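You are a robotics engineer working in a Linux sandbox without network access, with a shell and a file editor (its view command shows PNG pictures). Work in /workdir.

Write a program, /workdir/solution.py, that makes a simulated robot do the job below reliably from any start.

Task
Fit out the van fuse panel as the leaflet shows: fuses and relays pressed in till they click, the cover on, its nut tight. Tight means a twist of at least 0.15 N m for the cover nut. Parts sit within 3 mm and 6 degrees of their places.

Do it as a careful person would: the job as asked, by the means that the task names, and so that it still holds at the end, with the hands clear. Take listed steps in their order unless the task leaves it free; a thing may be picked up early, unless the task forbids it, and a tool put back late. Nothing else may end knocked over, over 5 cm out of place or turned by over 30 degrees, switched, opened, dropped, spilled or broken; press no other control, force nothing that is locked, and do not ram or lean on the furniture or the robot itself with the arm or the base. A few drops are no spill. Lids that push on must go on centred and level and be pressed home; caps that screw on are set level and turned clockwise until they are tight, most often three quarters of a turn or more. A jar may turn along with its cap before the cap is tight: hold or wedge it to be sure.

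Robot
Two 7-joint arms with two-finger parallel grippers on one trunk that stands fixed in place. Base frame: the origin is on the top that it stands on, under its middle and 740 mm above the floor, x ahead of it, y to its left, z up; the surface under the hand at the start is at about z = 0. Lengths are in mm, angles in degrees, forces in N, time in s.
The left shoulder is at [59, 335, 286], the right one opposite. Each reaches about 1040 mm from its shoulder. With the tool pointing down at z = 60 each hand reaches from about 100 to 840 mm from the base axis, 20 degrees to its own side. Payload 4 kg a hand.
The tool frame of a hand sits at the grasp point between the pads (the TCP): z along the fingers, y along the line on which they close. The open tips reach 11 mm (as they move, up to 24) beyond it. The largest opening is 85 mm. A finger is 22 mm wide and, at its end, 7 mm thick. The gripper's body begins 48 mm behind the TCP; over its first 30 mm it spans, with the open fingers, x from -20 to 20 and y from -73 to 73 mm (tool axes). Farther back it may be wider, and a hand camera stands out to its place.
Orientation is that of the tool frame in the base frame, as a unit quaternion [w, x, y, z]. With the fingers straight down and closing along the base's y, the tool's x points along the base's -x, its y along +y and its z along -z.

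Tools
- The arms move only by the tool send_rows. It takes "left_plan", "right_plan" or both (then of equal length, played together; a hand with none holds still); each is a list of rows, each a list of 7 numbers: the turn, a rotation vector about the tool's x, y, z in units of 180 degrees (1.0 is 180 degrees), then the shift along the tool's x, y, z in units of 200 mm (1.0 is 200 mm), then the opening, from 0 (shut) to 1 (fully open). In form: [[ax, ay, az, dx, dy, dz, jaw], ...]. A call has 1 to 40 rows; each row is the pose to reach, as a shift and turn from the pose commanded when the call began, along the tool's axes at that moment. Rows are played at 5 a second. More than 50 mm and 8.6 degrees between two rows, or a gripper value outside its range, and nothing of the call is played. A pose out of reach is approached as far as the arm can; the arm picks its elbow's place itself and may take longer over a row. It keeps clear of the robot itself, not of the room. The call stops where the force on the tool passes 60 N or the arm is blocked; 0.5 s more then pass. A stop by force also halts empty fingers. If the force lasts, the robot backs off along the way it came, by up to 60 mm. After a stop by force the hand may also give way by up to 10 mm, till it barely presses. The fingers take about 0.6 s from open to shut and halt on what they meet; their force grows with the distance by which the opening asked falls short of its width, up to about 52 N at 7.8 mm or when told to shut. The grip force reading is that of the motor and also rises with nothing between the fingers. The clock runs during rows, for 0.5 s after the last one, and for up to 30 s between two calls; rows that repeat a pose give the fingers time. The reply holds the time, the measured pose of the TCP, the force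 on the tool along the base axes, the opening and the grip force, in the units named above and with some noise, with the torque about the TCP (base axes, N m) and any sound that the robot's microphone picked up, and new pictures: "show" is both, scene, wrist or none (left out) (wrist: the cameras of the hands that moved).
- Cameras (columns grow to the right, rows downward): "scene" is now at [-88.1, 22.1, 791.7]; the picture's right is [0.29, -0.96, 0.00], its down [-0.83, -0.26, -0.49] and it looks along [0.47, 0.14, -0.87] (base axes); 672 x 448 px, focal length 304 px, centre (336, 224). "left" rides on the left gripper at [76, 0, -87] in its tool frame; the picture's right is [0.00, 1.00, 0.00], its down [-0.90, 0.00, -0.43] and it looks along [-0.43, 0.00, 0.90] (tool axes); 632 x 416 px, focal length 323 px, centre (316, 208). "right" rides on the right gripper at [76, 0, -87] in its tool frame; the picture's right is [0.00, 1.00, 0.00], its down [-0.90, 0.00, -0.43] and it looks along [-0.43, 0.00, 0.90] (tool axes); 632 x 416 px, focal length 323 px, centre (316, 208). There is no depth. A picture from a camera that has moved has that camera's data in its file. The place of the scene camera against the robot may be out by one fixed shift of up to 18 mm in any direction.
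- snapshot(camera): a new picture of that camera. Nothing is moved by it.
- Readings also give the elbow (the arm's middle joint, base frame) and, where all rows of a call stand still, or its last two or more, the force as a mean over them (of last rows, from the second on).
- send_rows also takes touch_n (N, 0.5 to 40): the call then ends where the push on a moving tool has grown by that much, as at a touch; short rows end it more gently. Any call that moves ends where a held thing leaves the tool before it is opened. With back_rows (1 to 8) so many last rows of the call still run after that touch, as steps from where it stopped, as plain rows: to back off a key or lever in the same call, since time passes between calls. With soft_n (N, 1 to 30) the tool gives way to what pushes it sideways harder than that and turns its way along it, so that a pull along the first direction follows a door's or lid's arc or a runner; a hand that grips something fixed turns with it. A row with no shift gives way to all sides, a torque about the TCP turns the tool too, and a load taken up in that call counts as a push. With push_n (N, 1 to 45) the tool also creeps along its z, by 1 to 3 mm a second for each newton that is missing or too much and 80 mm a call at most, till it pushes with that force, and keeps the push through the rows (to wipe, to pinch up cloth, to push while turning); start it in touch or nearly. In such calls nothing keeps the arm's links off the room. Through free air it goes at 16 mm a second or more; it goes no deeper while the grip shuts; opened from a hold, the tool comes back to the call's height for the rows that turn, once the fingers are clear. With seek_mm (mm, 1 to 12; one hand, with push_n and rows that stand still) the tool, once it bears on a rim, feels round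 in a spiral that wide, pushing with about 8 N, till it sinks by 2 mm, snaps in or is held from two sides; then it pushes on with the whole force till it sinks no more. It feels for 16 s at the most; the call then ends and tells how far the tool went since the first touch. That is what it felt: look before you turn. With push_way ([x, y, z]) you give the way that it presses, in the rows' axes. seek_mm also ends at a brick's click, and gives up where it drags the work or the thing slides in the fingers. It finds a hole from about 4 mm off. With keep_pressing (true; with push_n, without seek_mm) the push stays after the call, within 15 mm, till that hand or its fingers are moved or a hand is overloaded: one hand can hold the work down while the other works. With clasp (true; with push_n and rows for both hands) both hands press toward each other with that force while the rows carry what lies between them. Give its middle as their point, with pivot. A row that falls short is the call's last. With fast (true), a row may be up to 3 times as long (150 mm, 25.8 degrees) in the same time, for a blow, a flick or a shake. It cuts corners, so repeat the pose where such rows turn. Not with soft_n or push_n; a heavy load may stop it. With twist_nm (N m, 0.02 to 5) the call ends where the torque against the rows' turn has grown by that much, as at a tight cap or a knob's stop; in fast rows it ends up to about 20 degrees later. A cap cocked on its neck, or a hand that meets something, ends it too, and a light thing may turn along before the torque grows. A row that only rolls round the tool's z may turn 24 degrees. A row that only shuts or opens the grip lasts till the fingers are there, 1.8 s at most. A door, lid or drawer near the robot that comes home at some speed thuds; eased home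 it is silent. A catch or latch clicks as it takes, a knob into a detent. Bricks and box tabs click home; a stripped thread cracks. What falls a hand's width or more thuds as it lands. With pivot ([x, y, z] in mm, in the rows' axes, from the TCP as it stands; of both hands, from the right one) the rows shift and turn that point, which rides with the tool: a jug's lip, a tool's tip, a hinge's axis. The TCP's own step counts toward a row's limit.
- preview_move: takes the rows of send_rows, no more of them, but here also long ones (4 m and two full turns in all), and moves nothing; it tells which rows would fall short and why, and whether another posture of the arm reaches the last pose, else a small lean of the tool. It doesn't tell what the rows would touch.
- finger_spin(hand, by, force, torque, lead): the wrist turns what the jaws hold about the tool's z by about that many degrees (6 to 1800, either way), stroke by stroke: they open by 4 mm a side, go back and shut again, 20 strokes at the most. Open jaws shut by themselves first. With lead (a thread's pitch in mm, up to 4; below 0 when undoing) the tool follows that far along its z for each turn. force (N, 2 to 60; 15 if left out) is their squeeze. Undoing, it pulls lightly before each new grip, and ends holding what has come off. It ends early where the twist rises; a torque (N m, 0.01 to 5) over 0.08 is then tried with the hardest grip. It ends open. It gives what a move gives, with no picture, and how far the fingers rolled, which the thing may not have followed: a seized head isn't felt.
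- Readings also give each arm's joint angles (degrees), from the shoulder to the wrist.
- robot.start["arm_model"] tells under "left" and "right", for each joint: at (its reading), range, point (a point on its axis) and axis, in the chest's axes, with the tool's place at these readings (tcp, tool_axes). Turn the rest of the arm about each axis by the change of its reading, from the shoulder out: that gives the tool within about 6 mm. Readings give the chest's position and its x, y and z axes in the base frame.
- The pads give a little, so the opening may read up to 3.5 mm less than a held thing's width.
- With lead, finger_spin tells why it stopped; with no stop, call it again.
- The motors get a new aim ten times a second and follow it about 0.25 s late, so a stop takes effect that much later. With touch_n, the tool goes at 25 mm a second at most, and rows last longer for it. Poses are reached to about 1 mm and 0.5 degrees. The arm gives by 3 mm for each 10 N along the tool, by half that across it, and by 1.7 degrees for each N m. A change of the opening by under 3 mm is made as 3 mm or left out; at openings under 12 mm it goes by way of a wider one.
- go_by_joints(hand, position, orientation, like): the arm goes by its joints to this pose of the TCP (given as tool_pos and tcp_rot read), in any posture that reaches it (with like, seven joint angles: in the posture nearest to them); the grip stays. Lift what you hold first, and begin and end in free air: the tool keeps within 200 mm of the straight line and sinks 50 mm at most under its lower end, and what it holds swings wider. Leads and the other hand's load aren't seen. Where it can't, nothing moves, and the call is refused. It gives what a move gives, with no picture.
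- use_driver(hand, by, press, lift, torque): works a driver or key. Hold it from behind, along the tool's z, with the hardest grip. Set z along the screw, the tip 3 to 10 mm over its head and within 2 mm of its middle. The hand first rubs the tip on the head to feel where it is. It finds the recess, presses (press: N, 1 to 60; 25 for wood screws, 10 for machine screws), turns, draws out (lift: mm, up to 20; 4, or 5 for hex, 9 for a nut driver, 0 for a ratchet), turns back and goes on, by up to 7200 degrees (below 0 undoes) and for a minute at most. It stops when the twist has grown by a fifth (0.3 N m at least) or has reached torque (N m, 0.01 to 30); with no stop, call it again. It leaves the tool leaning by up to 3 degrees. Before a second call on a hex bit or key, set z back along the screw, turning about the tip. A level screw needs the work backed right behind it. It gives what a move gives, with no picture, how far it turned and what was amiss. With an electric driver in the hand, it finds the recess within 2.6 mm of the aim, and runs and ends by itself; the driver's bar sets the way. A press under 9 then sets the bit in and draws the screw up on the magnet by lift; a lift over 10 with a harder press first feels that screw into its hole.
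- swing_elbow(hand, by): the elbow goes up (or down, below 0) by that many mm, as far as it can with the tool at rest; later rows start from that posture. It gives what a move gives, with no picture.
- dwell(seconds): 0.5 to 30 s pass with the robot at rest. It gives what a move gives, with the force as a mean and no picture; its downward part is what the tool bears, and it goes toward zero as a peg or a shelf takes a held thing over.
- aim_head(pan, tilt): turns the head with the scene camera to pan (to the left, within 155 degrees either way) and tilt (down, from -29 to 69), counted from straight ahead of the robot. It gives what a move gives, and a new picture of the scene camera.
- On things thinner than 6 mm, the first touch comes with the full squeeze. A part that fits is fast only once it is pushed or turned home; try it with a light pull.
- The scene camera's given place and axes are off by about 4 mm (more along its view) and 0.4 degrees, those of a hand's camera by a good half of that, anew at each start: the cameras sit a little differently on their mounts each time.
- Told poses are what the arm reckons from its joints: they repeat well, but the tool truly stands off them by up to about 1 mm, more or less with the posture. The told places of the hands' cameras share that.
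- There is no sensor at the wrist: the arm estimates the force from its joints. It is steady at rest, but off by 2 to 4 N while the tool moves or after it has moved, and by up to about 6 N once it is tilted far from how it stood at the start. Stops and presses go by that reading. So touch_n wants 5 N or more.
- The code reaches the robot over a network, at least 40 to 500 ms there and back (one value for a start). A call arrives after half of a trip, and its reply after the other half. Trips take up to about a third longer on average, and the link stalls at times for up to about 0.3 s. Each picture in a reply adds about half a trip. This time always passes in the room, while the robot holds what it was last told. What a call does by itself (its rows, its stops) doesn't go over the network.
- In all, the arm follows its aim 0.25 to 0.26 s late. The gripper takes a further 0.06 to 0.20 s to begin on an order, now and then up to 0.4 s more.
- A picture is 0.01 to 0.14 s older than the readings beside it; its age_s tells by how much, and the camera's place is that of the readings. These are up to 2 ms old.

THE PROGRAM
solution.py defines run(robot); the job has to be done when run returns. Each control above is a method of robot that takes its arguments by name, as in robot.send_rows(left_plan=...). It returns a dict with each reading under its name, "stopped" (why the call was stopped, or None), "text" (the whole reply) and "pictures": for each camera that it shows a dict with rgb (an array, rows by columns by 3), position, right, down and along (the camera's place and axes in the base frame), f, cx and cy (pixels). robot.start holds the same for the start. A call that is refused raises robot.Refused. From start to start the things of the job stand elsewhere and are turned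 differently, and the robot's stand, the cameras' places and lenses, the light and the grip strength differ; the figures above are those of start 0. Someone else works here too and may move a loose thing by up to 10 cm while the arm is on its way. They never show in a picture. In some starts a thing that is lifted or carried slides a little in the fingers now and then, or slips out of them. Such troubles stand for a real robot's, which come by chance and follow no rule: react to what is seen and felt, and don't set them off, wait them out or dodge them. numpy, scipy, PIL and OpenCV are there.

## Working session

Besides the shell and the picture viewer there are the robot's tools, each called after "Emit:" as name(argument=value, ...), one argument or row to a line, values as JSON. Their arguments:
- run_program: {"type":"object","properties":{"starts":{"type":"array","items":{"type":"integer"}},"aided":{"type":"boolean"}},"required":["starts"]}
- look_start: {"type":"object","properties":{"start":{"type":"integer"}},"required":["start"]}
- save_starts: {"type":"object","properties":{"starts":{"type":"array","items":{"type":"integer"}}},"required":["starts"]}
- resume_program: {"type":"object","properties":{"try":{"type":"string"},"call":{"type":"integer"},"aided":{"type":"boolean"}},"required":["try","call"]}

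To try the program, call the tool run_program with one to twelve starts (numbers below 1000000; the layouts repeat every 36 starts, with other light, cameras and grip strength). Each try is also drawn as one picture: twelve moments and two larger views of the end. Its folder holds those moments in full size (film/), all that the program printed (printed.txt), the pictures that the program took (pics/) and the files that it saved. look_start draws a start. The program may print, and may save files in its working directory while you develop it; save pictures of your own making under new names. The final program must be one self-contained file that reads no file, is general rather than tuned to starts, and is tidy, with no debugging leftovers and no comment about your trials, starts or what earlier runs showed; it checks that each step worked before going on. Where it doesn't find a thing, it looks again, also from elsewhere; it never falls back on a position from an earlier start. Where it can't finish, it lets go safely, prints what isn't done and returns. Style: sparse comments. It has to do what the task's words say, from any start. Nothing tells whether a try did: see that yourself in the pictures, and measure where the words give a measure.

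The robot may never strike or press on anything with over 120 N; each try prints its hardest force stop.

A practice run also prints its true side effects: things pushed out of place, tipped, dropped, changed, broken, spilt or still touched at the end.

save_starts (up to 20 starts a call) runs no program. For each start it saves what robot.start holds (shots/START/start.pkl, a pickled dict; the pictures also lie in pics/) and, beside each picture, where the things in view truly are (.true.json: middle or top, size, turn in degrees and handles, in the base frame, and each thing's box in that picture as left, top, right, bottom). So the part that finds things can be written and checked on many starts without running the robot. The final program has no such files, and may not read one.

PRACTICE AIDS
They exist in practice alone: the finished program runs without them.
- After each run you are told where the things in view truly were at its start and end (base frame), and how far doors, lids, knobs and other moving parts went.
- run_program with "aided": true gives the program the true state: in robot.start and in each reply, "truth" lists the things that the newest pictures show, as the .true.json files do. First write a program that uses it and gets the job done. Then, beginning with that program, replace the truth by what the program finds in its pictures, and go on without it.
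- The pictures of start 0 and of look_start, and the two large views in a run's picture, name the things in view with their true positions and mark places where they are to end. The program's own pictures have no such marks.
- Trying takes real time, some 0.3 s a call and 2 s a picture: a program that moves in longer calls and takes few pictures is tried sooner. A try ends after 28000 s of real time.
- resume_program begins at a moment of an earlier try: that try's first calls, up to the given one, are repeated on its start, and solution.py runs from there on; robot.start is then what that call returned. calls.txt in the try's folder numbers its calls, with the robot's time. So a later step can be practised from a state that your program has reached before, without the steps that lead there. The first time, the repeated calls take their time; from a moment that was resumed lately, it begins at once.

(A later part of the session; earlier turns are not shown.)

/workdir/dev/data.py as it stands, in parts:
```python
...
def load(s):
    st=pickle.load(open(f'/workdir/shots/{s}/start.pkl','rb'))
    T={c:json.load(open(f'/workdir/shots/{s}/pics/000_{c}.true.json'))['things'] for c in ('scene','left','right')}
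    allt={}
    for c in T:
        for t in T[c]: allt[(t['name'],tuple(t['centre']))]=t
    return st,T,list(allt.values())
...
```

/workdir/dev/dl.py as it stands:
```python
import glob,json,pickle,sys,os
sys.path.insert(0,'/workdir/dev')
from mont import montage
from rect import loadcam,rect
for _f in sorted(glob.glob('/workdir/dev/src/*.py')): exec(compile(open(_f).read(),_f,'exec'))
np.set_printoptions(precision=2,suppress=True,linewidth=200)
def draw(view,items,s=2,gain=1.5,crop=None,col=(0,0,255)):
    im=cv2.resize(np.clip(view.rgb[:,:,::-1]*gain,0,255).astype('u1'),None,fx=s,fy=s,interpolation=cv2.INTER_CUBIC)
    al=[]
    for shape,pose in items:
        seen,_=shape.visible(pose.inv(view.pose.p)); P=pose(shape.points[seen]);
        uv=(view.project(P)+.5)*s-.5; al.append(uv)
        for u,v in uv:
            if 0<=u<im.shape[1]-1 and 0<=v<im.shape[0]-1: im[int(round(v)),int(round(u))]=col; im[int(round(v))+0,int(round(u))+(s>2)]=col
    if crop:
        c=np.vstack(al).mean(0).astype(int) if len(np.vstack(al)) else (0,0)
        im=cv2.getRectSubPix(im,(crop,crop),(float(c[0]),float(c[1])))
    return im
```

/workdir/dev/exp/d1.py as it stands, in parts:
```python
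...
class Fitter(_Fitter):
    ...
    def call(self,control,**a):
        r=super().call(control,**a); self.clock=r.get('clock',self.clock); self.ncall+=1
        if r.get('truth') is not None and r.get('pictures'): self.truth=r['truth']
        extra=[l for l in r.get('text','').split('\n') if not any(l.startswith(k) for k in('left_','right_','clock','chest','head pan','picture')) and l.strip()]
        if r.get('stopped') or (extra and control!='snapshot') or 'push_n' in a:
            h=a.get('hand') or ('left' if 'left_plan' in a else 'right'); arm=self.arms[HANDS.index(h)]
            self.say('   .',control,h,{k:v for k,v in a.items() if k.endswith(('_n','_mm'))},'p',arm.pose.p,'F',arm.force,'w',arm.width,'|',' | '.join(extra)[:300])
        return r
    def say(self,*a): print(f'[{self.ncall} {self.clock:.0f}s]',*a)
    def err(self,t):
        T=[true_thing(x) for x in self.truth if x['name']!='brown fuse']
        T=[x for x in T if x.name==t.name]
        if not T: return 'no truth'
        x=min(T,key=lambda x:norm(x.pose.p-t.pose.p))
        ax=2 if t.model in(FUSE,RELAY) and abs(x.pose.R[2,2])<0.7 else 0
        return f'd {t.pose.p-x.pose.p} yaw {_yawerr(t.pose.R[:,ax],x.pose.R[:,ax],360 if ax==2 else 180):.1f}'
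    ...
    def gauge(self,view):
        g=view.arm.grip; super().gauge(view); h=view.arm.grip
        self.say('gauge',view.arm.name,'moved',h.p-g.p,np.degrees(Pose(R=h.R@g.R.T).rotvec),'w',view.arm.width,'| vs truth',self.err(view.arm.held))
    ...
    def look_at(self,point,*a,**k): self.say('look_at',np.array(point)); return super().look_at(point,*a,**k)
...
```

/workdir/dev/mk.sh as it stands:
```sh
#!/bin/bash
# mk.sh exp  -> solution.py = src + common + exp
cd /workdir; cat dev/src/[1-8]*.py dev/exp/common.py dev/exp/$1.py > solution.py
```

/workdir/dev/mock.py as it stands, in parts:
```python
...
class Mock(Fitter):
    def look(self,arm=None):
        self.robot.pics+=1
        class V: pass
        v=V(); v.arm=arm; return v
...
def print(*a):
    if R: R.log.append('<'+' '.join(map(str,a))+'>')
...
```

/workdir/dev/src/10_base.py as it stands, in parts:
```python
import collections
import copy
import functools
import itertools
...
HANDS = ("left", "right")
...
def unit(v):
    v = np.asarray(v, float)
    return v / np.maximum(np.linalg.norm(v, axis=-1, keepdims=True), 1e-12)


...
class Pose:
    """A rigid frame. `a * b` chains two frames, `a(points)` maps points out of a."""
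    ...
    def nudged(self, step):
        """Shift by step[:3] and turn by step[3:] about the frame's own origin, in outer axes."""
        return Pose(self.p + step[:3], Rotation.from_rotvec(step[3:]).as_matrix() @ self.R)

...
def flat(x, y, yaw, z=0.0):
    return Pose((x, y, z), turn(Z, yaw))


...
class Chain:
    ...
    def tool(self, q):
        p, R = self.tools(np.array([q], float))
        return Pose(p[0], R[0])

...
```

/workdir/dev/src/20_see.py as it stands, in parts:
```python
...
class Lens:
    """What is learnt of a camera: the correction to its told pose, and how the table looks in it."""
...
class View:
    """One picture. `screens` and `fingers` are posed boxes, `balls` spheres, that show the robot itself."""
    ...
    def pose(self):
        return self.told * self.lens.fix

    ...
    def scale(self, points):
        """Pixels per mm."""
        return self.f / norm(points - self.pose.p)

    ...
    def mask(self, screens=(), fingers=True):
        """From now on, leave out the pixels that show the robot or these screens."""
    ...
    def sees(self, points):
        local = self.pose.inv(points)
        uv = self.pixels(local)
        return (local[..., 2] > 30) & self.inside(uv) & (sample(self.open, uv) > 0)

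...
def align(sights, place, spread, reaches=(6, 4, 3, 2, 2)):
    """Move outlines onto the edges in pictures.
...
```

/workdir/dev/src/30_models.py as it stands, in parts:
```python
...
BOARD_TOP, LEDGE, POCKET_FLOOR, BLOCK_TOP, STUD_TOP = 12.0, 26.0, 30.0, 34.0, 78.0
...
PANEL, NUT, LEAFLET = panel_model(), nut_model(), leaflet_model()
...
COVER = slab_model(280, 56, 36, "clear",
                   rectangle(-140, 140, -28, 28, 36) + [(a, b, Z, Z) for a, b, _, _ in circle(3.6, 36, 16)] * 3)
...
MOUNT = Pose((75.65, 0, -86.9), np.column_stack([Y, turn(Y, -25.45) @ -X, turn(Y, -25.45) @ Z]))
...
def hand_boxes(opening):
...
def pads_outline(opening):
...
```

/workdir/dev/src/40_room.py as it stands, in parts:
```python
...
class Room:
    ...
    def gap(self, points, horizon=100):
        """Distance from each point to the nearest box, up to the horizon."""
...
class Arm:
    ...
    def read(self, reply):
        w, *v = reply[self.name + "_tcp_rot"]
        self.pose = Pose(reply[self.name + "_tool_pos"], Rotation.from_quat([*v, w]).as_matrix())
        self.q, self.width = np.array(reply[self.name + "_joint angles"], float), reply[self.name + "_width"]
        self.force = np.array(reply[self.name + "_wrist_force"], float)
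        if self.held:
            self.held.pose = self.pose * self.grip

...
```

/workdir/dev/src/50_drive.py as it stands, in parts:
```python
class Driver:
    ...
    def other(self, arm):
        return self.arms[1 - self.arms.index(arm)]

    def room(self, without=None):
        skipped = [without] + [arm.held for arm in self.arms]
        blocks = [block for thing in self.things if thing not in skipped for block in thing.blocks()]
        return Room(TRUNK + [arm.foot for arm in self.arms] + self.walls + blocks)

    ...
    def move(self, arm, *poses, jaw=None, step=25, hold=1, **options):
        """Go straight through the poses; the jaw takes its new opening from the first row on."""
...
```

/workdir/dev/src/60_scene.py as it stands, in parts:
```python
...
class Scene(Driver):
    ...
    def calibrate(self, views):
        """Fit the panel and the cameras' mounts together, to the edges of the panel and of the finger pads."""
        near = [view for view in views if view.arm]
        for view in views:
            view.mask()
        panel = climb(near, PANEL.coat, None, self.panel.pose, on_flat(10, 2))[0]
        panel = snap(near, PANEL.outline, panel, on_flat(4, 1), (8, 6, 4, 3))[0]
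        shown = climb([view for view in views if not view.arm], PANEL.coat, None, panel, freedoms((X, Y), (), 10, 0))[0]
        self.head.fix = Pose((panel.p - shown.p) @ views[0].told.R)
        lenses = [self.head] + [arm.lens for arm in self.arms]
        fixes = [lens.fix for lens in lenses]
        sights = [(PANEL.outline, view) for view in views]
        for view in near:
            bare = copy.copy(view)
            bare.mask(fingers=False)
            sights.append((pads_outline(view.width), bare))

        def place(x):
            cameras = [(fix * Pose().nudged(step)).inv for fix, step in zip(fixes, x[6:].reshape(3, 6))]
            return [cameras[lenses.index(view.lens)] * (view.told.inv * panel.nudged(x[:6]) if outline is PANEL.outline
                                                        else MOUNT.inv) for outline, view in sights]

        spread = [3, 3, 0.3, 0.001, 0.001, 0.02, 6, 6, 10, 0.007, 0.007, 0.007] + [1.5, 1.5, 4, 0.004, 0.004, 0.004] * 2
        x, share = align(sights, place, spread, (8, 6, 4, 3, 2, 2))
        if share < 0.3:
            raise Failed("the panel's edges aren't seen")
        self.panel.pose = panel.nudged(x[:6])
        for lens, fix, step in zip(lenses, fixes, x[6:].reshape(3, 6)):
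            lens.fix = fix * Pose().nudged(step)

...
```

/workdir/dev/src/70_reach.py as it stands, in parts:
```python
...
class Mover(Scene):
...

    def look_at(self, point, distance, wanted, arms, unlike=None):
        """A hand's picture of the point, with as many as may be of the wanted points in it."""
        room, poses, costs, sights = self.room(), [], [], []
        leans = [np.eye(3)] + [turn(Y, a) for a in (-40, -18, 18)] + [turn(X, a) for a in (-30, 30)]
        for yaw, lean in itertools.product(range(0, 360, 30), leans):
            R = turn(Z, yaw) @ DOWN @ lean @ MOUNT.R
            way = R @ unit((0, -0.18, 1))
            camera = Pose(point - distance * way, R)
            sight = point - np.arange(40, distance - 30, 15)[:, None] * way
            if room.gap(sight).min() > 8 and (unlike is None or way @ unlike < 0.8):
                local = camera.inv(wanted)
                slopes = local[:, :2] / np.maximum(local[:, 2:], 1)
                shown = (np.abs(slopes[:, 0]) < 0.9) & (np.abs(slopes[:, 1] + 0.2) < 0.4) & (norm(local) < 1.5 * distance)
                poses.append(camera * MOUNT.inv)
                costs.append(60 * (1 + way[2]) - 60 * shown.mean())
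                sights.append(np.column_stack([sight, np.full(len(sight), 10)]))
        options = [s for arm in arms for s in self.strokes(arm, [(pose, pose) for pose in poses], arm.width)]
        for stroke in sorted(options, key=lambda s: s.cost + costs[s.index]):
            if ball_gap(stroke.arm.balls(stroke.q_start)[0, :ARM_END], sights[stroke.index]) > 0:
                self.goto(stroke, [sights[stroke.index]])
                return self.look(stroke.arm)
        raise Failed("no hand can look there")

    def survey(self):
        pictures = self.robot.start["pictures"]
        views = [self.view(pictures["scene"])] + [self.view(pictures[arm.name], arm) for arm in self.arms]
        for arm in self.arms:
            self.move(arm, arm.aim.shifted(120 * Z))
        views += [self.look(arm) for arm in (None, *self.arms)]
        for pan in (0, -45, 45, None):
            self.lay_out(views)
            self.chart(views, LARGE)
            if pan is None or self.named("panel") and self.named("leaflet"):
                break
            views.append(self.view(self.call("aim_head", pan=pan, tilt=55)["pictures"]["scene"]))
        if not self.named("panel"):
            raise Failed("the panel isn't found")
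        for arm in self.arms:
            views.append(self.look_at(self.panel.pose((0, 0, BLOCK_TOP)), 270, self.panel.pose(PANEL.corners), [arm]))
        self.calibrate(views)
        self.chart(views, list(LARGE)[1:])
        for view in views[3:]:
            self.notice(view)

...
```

View /workdir/view/a.png

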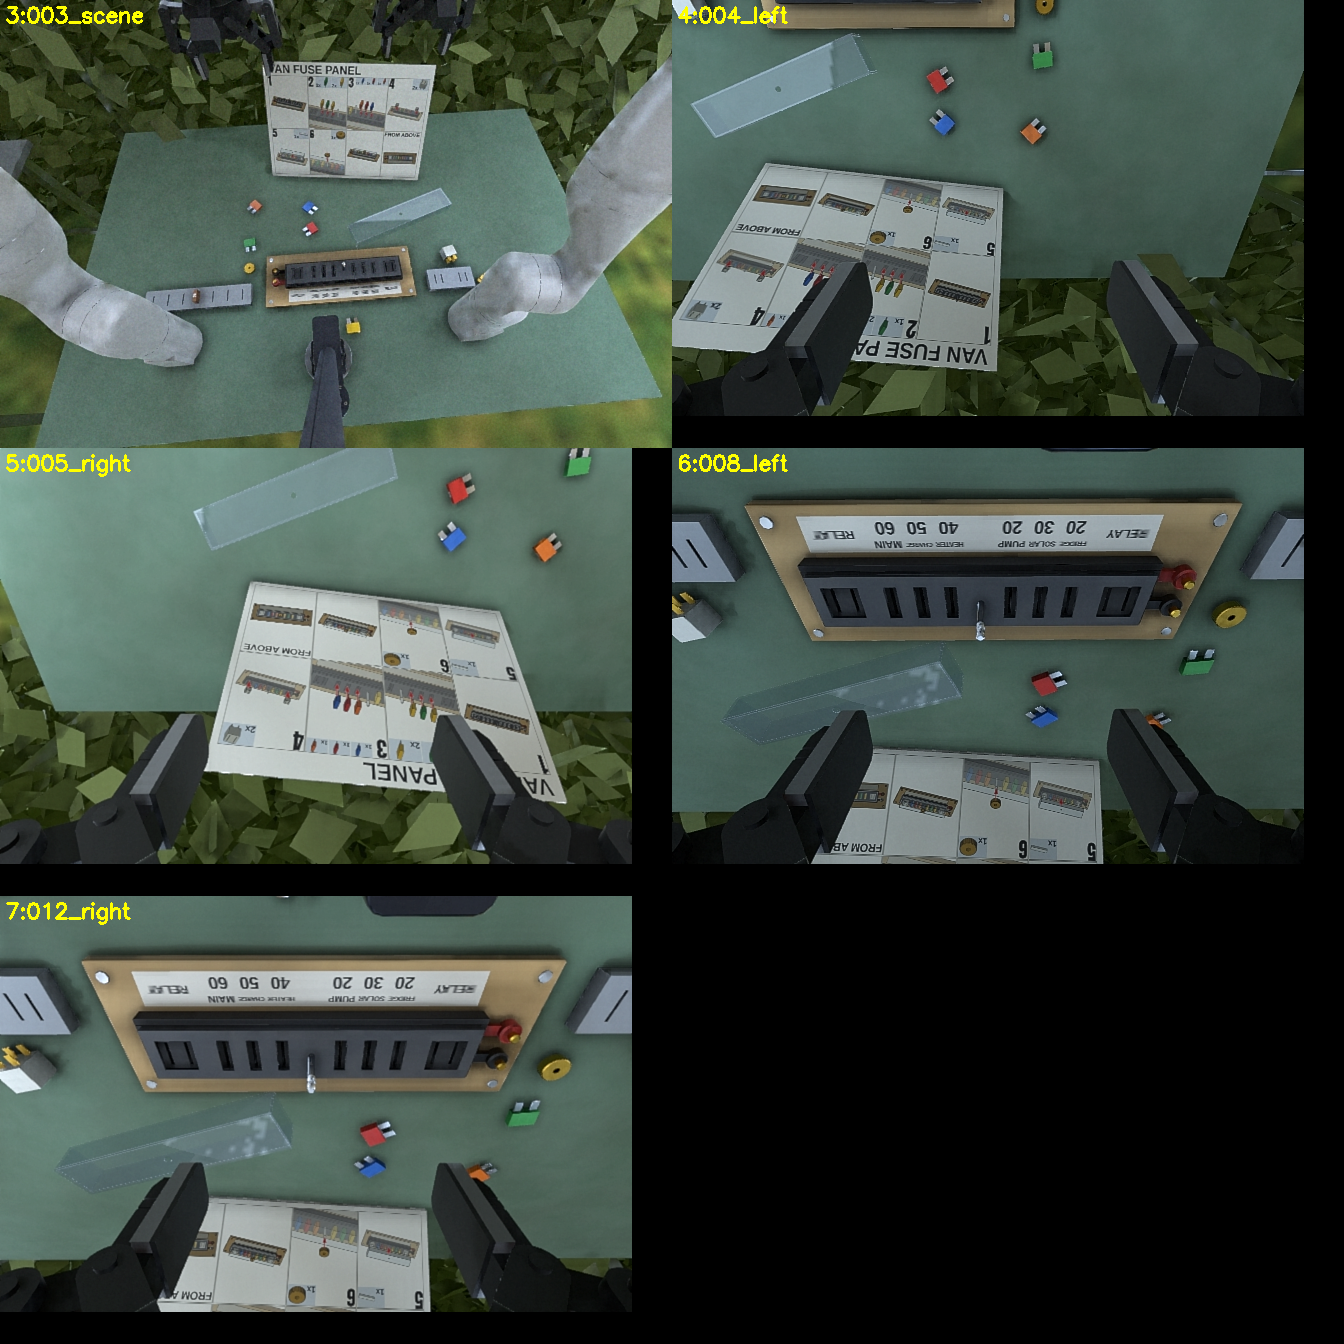

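```bash
cd /workdir/dev; export OMP_NUM_THREADS=1 OPENBLAS_NUM_THREADS=1; cat > c9.py <<'EOF'
from data import *
for s in range(0,36,3):
    S,T,A=load(s); out=[]
    for h in HANDS:
        p=S['pictures'][h]; w,*v=S[h+'_tcp_rot']; tool=Pose(S[h+'_tool_pos'],Rotation.from_quat([*v,w]).as_matrix())
        cam=Pose(p['position'],Rotation.from_matrix(np.column_stack([p['right'],p['down'],p['along']])).as_matrix())
        d=MOUNT.inv*tool.inv*cam; out+=[d.p,np.degrees(d.rotvec),p['f']]
    print(s,*out)
EOF
python3 c9.py; cat rect.py
cat > c10.py <<'EOF'
from data import *
run=glob.glob('/workdir/runs/018*')[0]
panel=flat(195,-50,-90)
for h in HANDS:
    lens=Lens(); V=[]
    for f in sorted(glob.glob(run+f'/pics/*_{h}.json')):
        p=json.load(open(f)); p['rgb']=cv2.imread(f[:-4]+'png')[:,:,::-1]
        v=View(p,lens); v.tool=v.told*MOUNT.inv; v.fingers=[(v.tool,hand_boxes(w)[:10],1) for w in (30,50,85)]; v.mask()
        if v.sees(panel(PANEL.outline.points)).mean()>0.35 and v.scale(panel.p)>0.9: V.append(v); v.name=f[-14:]
    print(h,[v.name for v in V])
    def place(x): return [(Pose().nudged(x[:6])).inv*v.told.inv*panel.nudged(x[6:]) for v in V]
    x,sh=align([(PANEL.outline,v) for v in V],place,[3,3,5,.01,.01,.01,1,1,.3,.001,.001,.005],(10,8,6,4,3,2,2,2))
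    print(x[:3],np.degrees(x[3:6]),x[6:9],np.degrees(x[9:]),sh)
EOF
python3 c10.py
```

```text
0 [0.8  0.82 0.95] [-0.01  0.06  0.  ] 323.1 [-0.35  0.49 -0.21] [-0.04  0.04 -0.  ] 323.1
3 [0.58 0.55 0.81] [-0.09  0.09  0.03] 323.1 [-0.1   0.67 -0.18] [-0.05  0.03  0.12] 323.1
6 [-1.25  0.78  0.81] [-0.08  0.05 -0.04] 323.1 [-0.85 -0.38 -0.95] [-0.1   0.07 -0.  ] 323.1
9 [0.1  0.78 1.04] [0.02 0.02 0.06] 323.1 [-0.53  0.17 -0.31] [-0.02 -0.05  0.05] 323.1
12 [-1.1   0.78  1.04] [-0.01  0.   -0.1 ] 323.1 [-0.4  -0.06 -0.69] [ 0.05 -0.03 -0.08] 323.1
15 [0.28 0.78 1.04] [-0.05 -0.02  0.1 ] 323.1 [-0.38  0.71 -0.22] [-0.03 -0.06 -0.  ] 323.1
18 [ 1.   -0.31  0.3 ] [-0.02  0.01  0.02] 323.1 [ 0.15  0.85 -0.1 ] [ 0.05  0.03 -0.05] 323.1
21 [ 1.15 -0.36  0.16] [-0.1   0.13 -0.04] 323.1 [ 0.05  0.76 -0.25] [-0.13  0.1   0.  ] 323.1
24 [-0.73 -1.38  0.23] [-0.03 -0.02 -0.1 ] 323.1 [ 0.2  -0.33 -0.82] [-0.    0.04 -0.05] 323.1
27 [-0.3   1.14  1.21] [-0.06 -0.03  0.02] 323.1 [-0.4   0.22 -0.34] [-0.08 -0.04  0.06] 323.1
30 [0.03 0.91 0.93] [-0.    0.05  0.03] 323.1 [-0.73  0.3  -0.58] [ 0.03  0.09 -0.07] 323.1
33 [-1.1   0.05  0.47] [-0.1  -0.03  0.06] 323.1 [-0.1  -0.32 -0.54] [-0.04 -0.05  0.05] 323.1
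import json,glob,cv2,numpy as np
def loadcam(png):
    c=json.load(open(png[:-4]+'.json')); c={k:(np.array(v) if isinstance(v,list) else v) for k,v in c.items()}
    c['rgb']=cv2.imread(png)[:,:,::-1].copy(); return c
def rect(c,o,ex,ey,xr,yr,s,gain=1.5,step=10,lab=20,gamma=1):
    xs=np.arange(xr[0],xr[1],1/s);ys=np.arange(yr[0],yr[1],1/s)
    P=np.array(o,float)+xs[None,:,None]*np.array(ex)+ys[:,None,None]*np.array(ey)-c['position']
    d=P@c['along'];u=c['cx']-.5+c['f']*(P@c['right'])/d;v=c['cy']-.5+c['f']*(P@c['down'])/d
    im=cv2.remap(c['rgb'][:,:,::-1].copy(),u.astype('f'),v.astype('f'),cv2.INTER_CUBIC)
    im=np.clip(255*(im/255*gain)**gamma,0,255).astype('u1')
    for x in np.arange(np.ceil(xr[0]/step)*step,xr[1],step):
        i=int(round((x-xr[0])*s)); im[::(3 if x%lab==0 else 8),min(i,im.shape[1]-1)]=(0,255,255) if x else (0,0,255)
        if x%lab==0: cv2.putText(im,str(int(x)),(i+1,10),0,.35,(0,0,255),1)
    for y in np.arange(np.ceil(yr[0]/step)*step,yr[1],step):
        i=int(round((y-yr[0])*s)); im[min(i,im.shape[0]-1),::(3 if y%lab==0 else 8)]=(0,255,255) if y else (0,0,255)
        if y%lab==0: cv2.putText(im,str(int(y)),(1,i-1),0,.35,(0,0,255),1)
    return im
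left ['/008_left.json', '/019_left.json', '/028_left.json', '/100_left.json', '/174_left.json', '/179_left.json']
[-0.31 -0.42  6.51] [-0.11 -0.06  0.33] [ 0.42  0.55 -0.55] [-0.01  0.02 -0.05] 0.9039515951102021
right ['012_right.json', '044_right.json', '047_right.json', '119_right.json', '126_right.json', '136_right.json', '219_right.json', '222_right.json', '310_right.json']
[-1.64 -2.76  0.25] [-0.    0.08 -0.16] [ 0.54 -0.1   0.46] [ 0.01 -0.02  0.04] 0.897449947743602
```

```bash
cd /workdir/dev; export OMP_NUM_THREADS=1 OPENBLAS_NUM_THREADS=1; python3 - <<'EOF'
import re
p='src/70_reach.py'; s=open(p).read()
s=s.replace('''    def look_at(self, point, distance, wanted, arms, unlike=None):
        """A hand's picture of the point, with as many as may be of the wanted points in it."""''','''    def look_at(self, point, distance, wanted, arms, unlike=()):
        """A hand's picture of the point, with as many as may be of the wanted points in it, unlike some earlier ones."""''')
s=s.replace('''            if room.gap(sight).min() > 8 and (unlike is None or way @ unlike < 0.8):''','''            new = all(R[:, 0] @ view.pose.R[:, 0] < 0.3 and way @ unit(point - view.pose.p) < 0.92 for view in unlike)
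            if new and room.gap(sight).min() > 8:''')
s=s.replace('''        for arm in self.arms:
            views.append(self.look_at(self.panel.pose((0, 0, BLOCK_TOP)), 270, self.panel.pose(PANEL.corners), [arm]))
''','''        for arm in self.arms:
            near = []
            for distance in (270, 220, 220):
                with contextlib.suppress(Failed):
                    near.append(self.look_at(self.panel.pose(BLOCK_TOP * Z), distance, self.panel.pose(PANEL.corners), [arm], near))
            views += near
''')
open(p,'w').write(s)
p='src/10_base.py'; s=open(p).read()
s=s.replace('import copy\n','import contextlib\nimport copy\n'); open(p,'w').write(s)
p='src/60_scene.py'; s=open(p).read()
s=s.replace('''        for view in near:
            bare = copy.copy(view)
            bare.mask(fingers=False)
            sights.append((pads_outline(view.width), bare))
''','')
s=s.replace('(8, 6, 4, 3, 2, 2))','(10, 8, 6, 4, 3, 2, 2))').replace('[1.5, 1.5, 4, 0.004, 0.004, 0.004] * 2','[3, 3, 5, 0.006, 0.006, 0.006] * 2')
open(p,'w').write(s)
p='exp/d1.py'; s=open(p).read()
s=s.replace('''        extra=[l for l in r.get('text','').split('\\n') if not any(''','''        extra=[l for l in r.get('text','').split('\\n') if 'joints allow' not in l and not any(''')
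s+='''    records=[]
    def view(self,picture,arm=None):
        v=super().view(picture,arm)
        pic=dict(picture); pic['rgb']=cv2.imencode('.png',np.ascontiguousarray(picture['rgb']))[1]
        P=lambda p:None if p is None else (p.p,p.R)
        import sys; f=sys._getframe(1); stack=[]
        while f and len(stack)<4: stack.append(f.f_code.co_name); f=f.f_back
        self.records.append(dict(n=self.ncall,pic=pic,arm=arm and arm.name,stack=stack,truth=self.truth,slot=getattr(self,'slot',None),
            fixes=[P(l.fix) for l in [self.head]+[a.lens for a in self.arms]],
            arms=[dict(q=a.q,pose=P(a.pose),width=a.width,grip=P(a.grip),held=a.held and self.things.index(a.held)) for a in self.arms],
            things=[dict(name=t.name,pose=P(t.pose),sharp=t.sharp,fit=t.fit,fitted=t.fitted) for t in self.things],table=self.table))
        return v
_run=run
def run(robot):
    try: _run(robot)
    finally: pickle.dump(Fitter.records,open('records.pkl','wb'))
'''
open(p,'w').write(s)
open('exp/d2.py','w').write(s.replace("g=view.arm.grip; super().gauge(view); h=view.arm.grip","g=view.arm.grip; h=view.arm.grip").replace("    records=[]\n","""    def move(self,arm,*poses,**k):
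        if self.other(arm).held and poses and k.get('step')==10 and k.get('hold')==3: self.look(arm); self.say('taker look',self.err(self.other(arm).held))
        r=super().move(arm,*poses,**k)
        if self.other(arm).held and poses and k.get('step')==12 and self.other(arm).held.model is not COVER: self.look(arm); self.look(self.other(arm)); self.say('after',self.err(self.other(arm).held))
        return r
    records=[]
"""))
EOF
./mk.sh d2; cd /workdir; python3 -c "import solution"; cat /tmp/mock1.txt | tail -n +19 | cut -c1-500; python3 - <<'EOF'
import json
print(json.load(open('/workdir/shots/1/pics/000_scene.true.json'))['things'][:3])
EOF
```

```text
18 cpu 16s sim 435s calls 230 pics 31 SHORT left slack -6 p | yel R30/t0/w14 m150 iL23 p | gre p R30/t0/w14 m150 iL25 p | yel p R51/t30/w14 m150 iL27 p | ora p R30/t0/w14 m150 iL28 p | red p R30/t0/w14 m150 iL21 p | blu p R30/t0/w14 m150 iL24 p | rel L30/t0/w14 m150 iR31 | rel R50/t15/w14 m150 p iL25 p | cov L21/t30/w14 iL17 | nut p R21/t30/w14 iR17 p p p
19 cpu 16s sim 382s calls 213 pics 28 SHORT left slack -9 p p | yel L30/t0/w14 m150 iR58 | gre p R30/t0/w14 m150 iL14 | yel p L30/t0/w14 m150 iR66 p | ora R40/t15/w14 m150 iL16 | red p R31/t0/w14 m150 iL18 | blu p R51/t30/w14 m150 iL35 p | rel R40/t15/w14 m150 iL11 | rel STUCK(hidden) | cov p L0/t0/w14 iL9 | nut L0/t0/w14 iL13 p p
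20 cpu 15s sim 383s calls 204 pics 28 SHORT left slack -9 p | yel R30/t0/w14 m150 iL23 p | gre R64/t30/w14 m150 p iL22 p | yel L30/t0/w14 m150 iR75 | ora R30/t0/w14 m150 iL21 p | red p R30/t0/w14 m150 iL28 | blu p R30/t0/w14 m150 iL30 p | rel L30/t0/w14 m150 iR25 p | rel STUCK(hidden) | cov R10/t15/w14 iR29 | nut L10/t15/w14 iL16 p p p
21 cpu 36s sim 439s calls 247 pics 31 p | yel R40/t15/w14 m150 iL27 | gre L30/t0/w14 m150 iR20 p | yel p L30/t0/w14 m150 iR19 p | ora L30/t0/w14 m150 p iR17 p | red L30/t0/w14 m150 p iR14 | blu L30/t0/w14 m150 p iR22 p | rel R30/t0/w14 m150 iL8 | rel L71/t45/w14 m150 p iR21 p | cov R0/t0/w14 iR9 p | nut L0/t0/w14 iL31 p p p p
[{'name': 'fuse cover', 'centre': [329.0, -279.0, 18.0], 'size': [280.0, 56.0, 36.0], 'yaw': -91.0, 'tilt': 0, 'foot_top_z': [0.0, 36.0], 'box': [352, 183, 464, 223]}, {'name': 'yellow fuse', 'centre': [327.0, -82.0, 5.0], 'size': [9.0, 29.0, 34.0], 'yaw': -147.0, 'tilt': 90, 'foot_top_z': [0.0, 9.0], 'box': [325, 210, 341, 225]}, {'name': 'green fuse', 'centre': [316.0, 183.0, 5.0], 'size': [9.0, 29.0, 34.0], 'yaw': 134.0, 'tilt': 90, 'foot_top_z': [0.0, 9.0], 'box': [222, 231, 239, 247]}]
```

Emit:
run_program(
  starts=[3],
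  aided=true,
)

```text
start 3: the program ran to its end; ended at 1447 s after 541 calls; force stops 0; side effects: none; picture: runs/019_start3/film.png
truly, at the start (base frame, mm): fuse cover middle [336.0, -214.0, 18.0], turned 110.0 degrees; green fuse middle [293.0, 184.0, 5.0], turned -173.0 degrees; yellow fuse middle [69.0, -61.0, 5.0], turned 3.0 degrees; orange fuse middle [407.0, 178.0, 5.0], turned 135.0 degrees; red fuse middle [326.0, 27.0, 5.0], turned 119.0 degrees; blue fuse middle [392.0, 24.0, 5.0], turned -134.0 degrees; plug-in relay middle [221.0, -321.0, 14.0], turned -167.0 degrees; cover nut middle [227.0, 182.0, 7.0], turned -46.0 degrees; leaflet middle [581.0, -92.0, 133.0], turned -97.0 degrees; brown fuse middle [160.0, 300.0, 20.0], turned -90.0 degrees; relay holder middle [160.0, -310.0, 8.0], turned -90.0 degrees; fuse holder middle [160.0, 300.0, 8.0], turned -90.0 degrees
truly, at the end (base frame, mm): fuse cover middle [195.0, -50.0, 44.0], turned -90.0 degrees; yellow fuse middle [195.0, -26.0, 34.0], turned 90.0 degrees; green fuse middle [195.0, -2.0, 34.0], turned 90.0 degrees; yellow fuse middle [196.0, 22.0, 34.0], turned -90.0 degrees; orange fuse middle [195.0, -74.0, 34.0], turned 90.0 degrees; red fuse middle [195.0, -98.0, 34.0], turned 90.0 degrees; blue fuse middle [195.0, -122.0, 34.0], turned -90.0 degrees; plug-in relay middle [194.0, -162.0, 37.0], turned -90.0 degrees; plug-in relay middle [195.0, 63.0, 38.0], turned -90.0 degrees; cover nut middle [195.0, -50.0, 69.0], turned -46.0 degrees; brown fuse middle [160.0, 300.0, 20.0], turned -90.0 degrees; fuse holder middle [160.0, 300.0, 8.0], turned -90.0 degrees; relay holder middle [160.0, -310.0, 8.0], turned -90.0 degrees; leaflet middle [581.0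, -92.0, 133.0], turned -97.0 degrees
 the force on the tool changed by as much as was asked; the commanded pose now lies on the row's line, as far along as the tool got
[476 1138s]    . send_rows left {'seek_mm': 5.5, 'push_n': 7} p [191.1 -47.1  79.2] F [-1.4 -1.7  6. ] w 56.4 | the left tool went since the first touch: [-3.8, 3.5, -2.2]
the cover didn't go home; trying again
[477 1142s] insert left
[482 1147s] gauge left moved [0. 0. 0.] [0. 0. 0.] w 56.4 | vs truth d [-0.15 29.21  0.3 ] yaw 0.7
[482 1147s] panel_in [0. 0. 0.] 0.0
[484 1152s]    . send_rows left {'touch_n': 7} p [195.  -51.1  78.7] F [ 0.1  1.  -1.5] w 56.4 | stopped in row 9 (left hand): the force on the tool changed by as much as was asked; the commanded pose now lies on the row's line, as far along as the tool got
[485 1169s]    . send_rows left {'seek_mm': 7.0, 'push_n': 7} p [193.8 -49.4  75.7] F [ 5.2 -1.4  5.2] w 56.4 | the left tool went since the first touch: [-1.4, 1.2, -2.9]
[486 1172s]    . send_rows left {'push_n': 7} p [193.2 -48.6  75.6] F [4.  0.2 5.9] w 56.8 | 
[487 1176s]    . send_rows left {'push_n': 7} p [193.3 -48.1  75.6] F [3.1 0.  5. ] w 56.8 | 
the cover didn't go home; trying again
[488 1179s] PUT_DOWN left
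[497 1193s] grasp cover left cost 2 tilt 0 open 70 sharp 0.76 fit 0.84 up [0. 0. 1.] [332.42 -69.3    0.  ] d [ 0.42 -0.3   0.  ] yaw -0.3
[501 1202s]    width 56.4
[501 1202s] insert left
[504 1206s] gauge left moved [0. 0. 0.] [0. 0. 0.] w 56.4 | vs truth d [-0.69 -0.05  0.4 ] yaw -0.5
[504 1206s] panel_in [0. 0. 0.] 0.0
[509 1218s]    done
[509 1218s] === FIT nut 0
[512 1224s] grasp nut right cost 1 tilt 0 open 38 sharp 1.62 fit 0.73 up [0. 0. 1.] [226.33 183.17   7.  ] d [-0.67  1.17  0.  ] yaw -71.5
[516 1234s]    width 24.8
[516 1234s] insert right
[516 1234s] park left
[521 1247s] gauge right moved [0. 0. 0.] [0. 0. 0.] w 24.8 | vs truth d [0.07 0.62 0.  ] yaw -60.6
[521 1247s] panel_in [-0.52  0.25  0.  ] -0.09
[526 1258s]    done
[526 1258s] tighten
[528 1259s] panel_in [-0.42  0.5   0.  ] -0.02
[531 1313s]    . finger_spin right {} p [194.9 -50.   94.9] F [ 1.9  0.8 -0.1] w 37.6 | fingers rolled: 720.0 | strokes: 5
[532 1371s]    . finger_spin right {} p [194.8 -49.8  93.4] F [ 1.1  1.3 -0.5] w 37.2 | fingers rolled: 720.0 | strokes: 5
[533 1438s]    . finger_spin right {} p [194.8 -49.5  91.7] F [2.  0.9 0.1] w 37.2 | fingers rolled: 684.0 | strokes: 6 | stopped: the twist at the wrist rose to the torque asked for
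[535 1441s] park left
[536 1442s] park right
The panel is fitted out.
```

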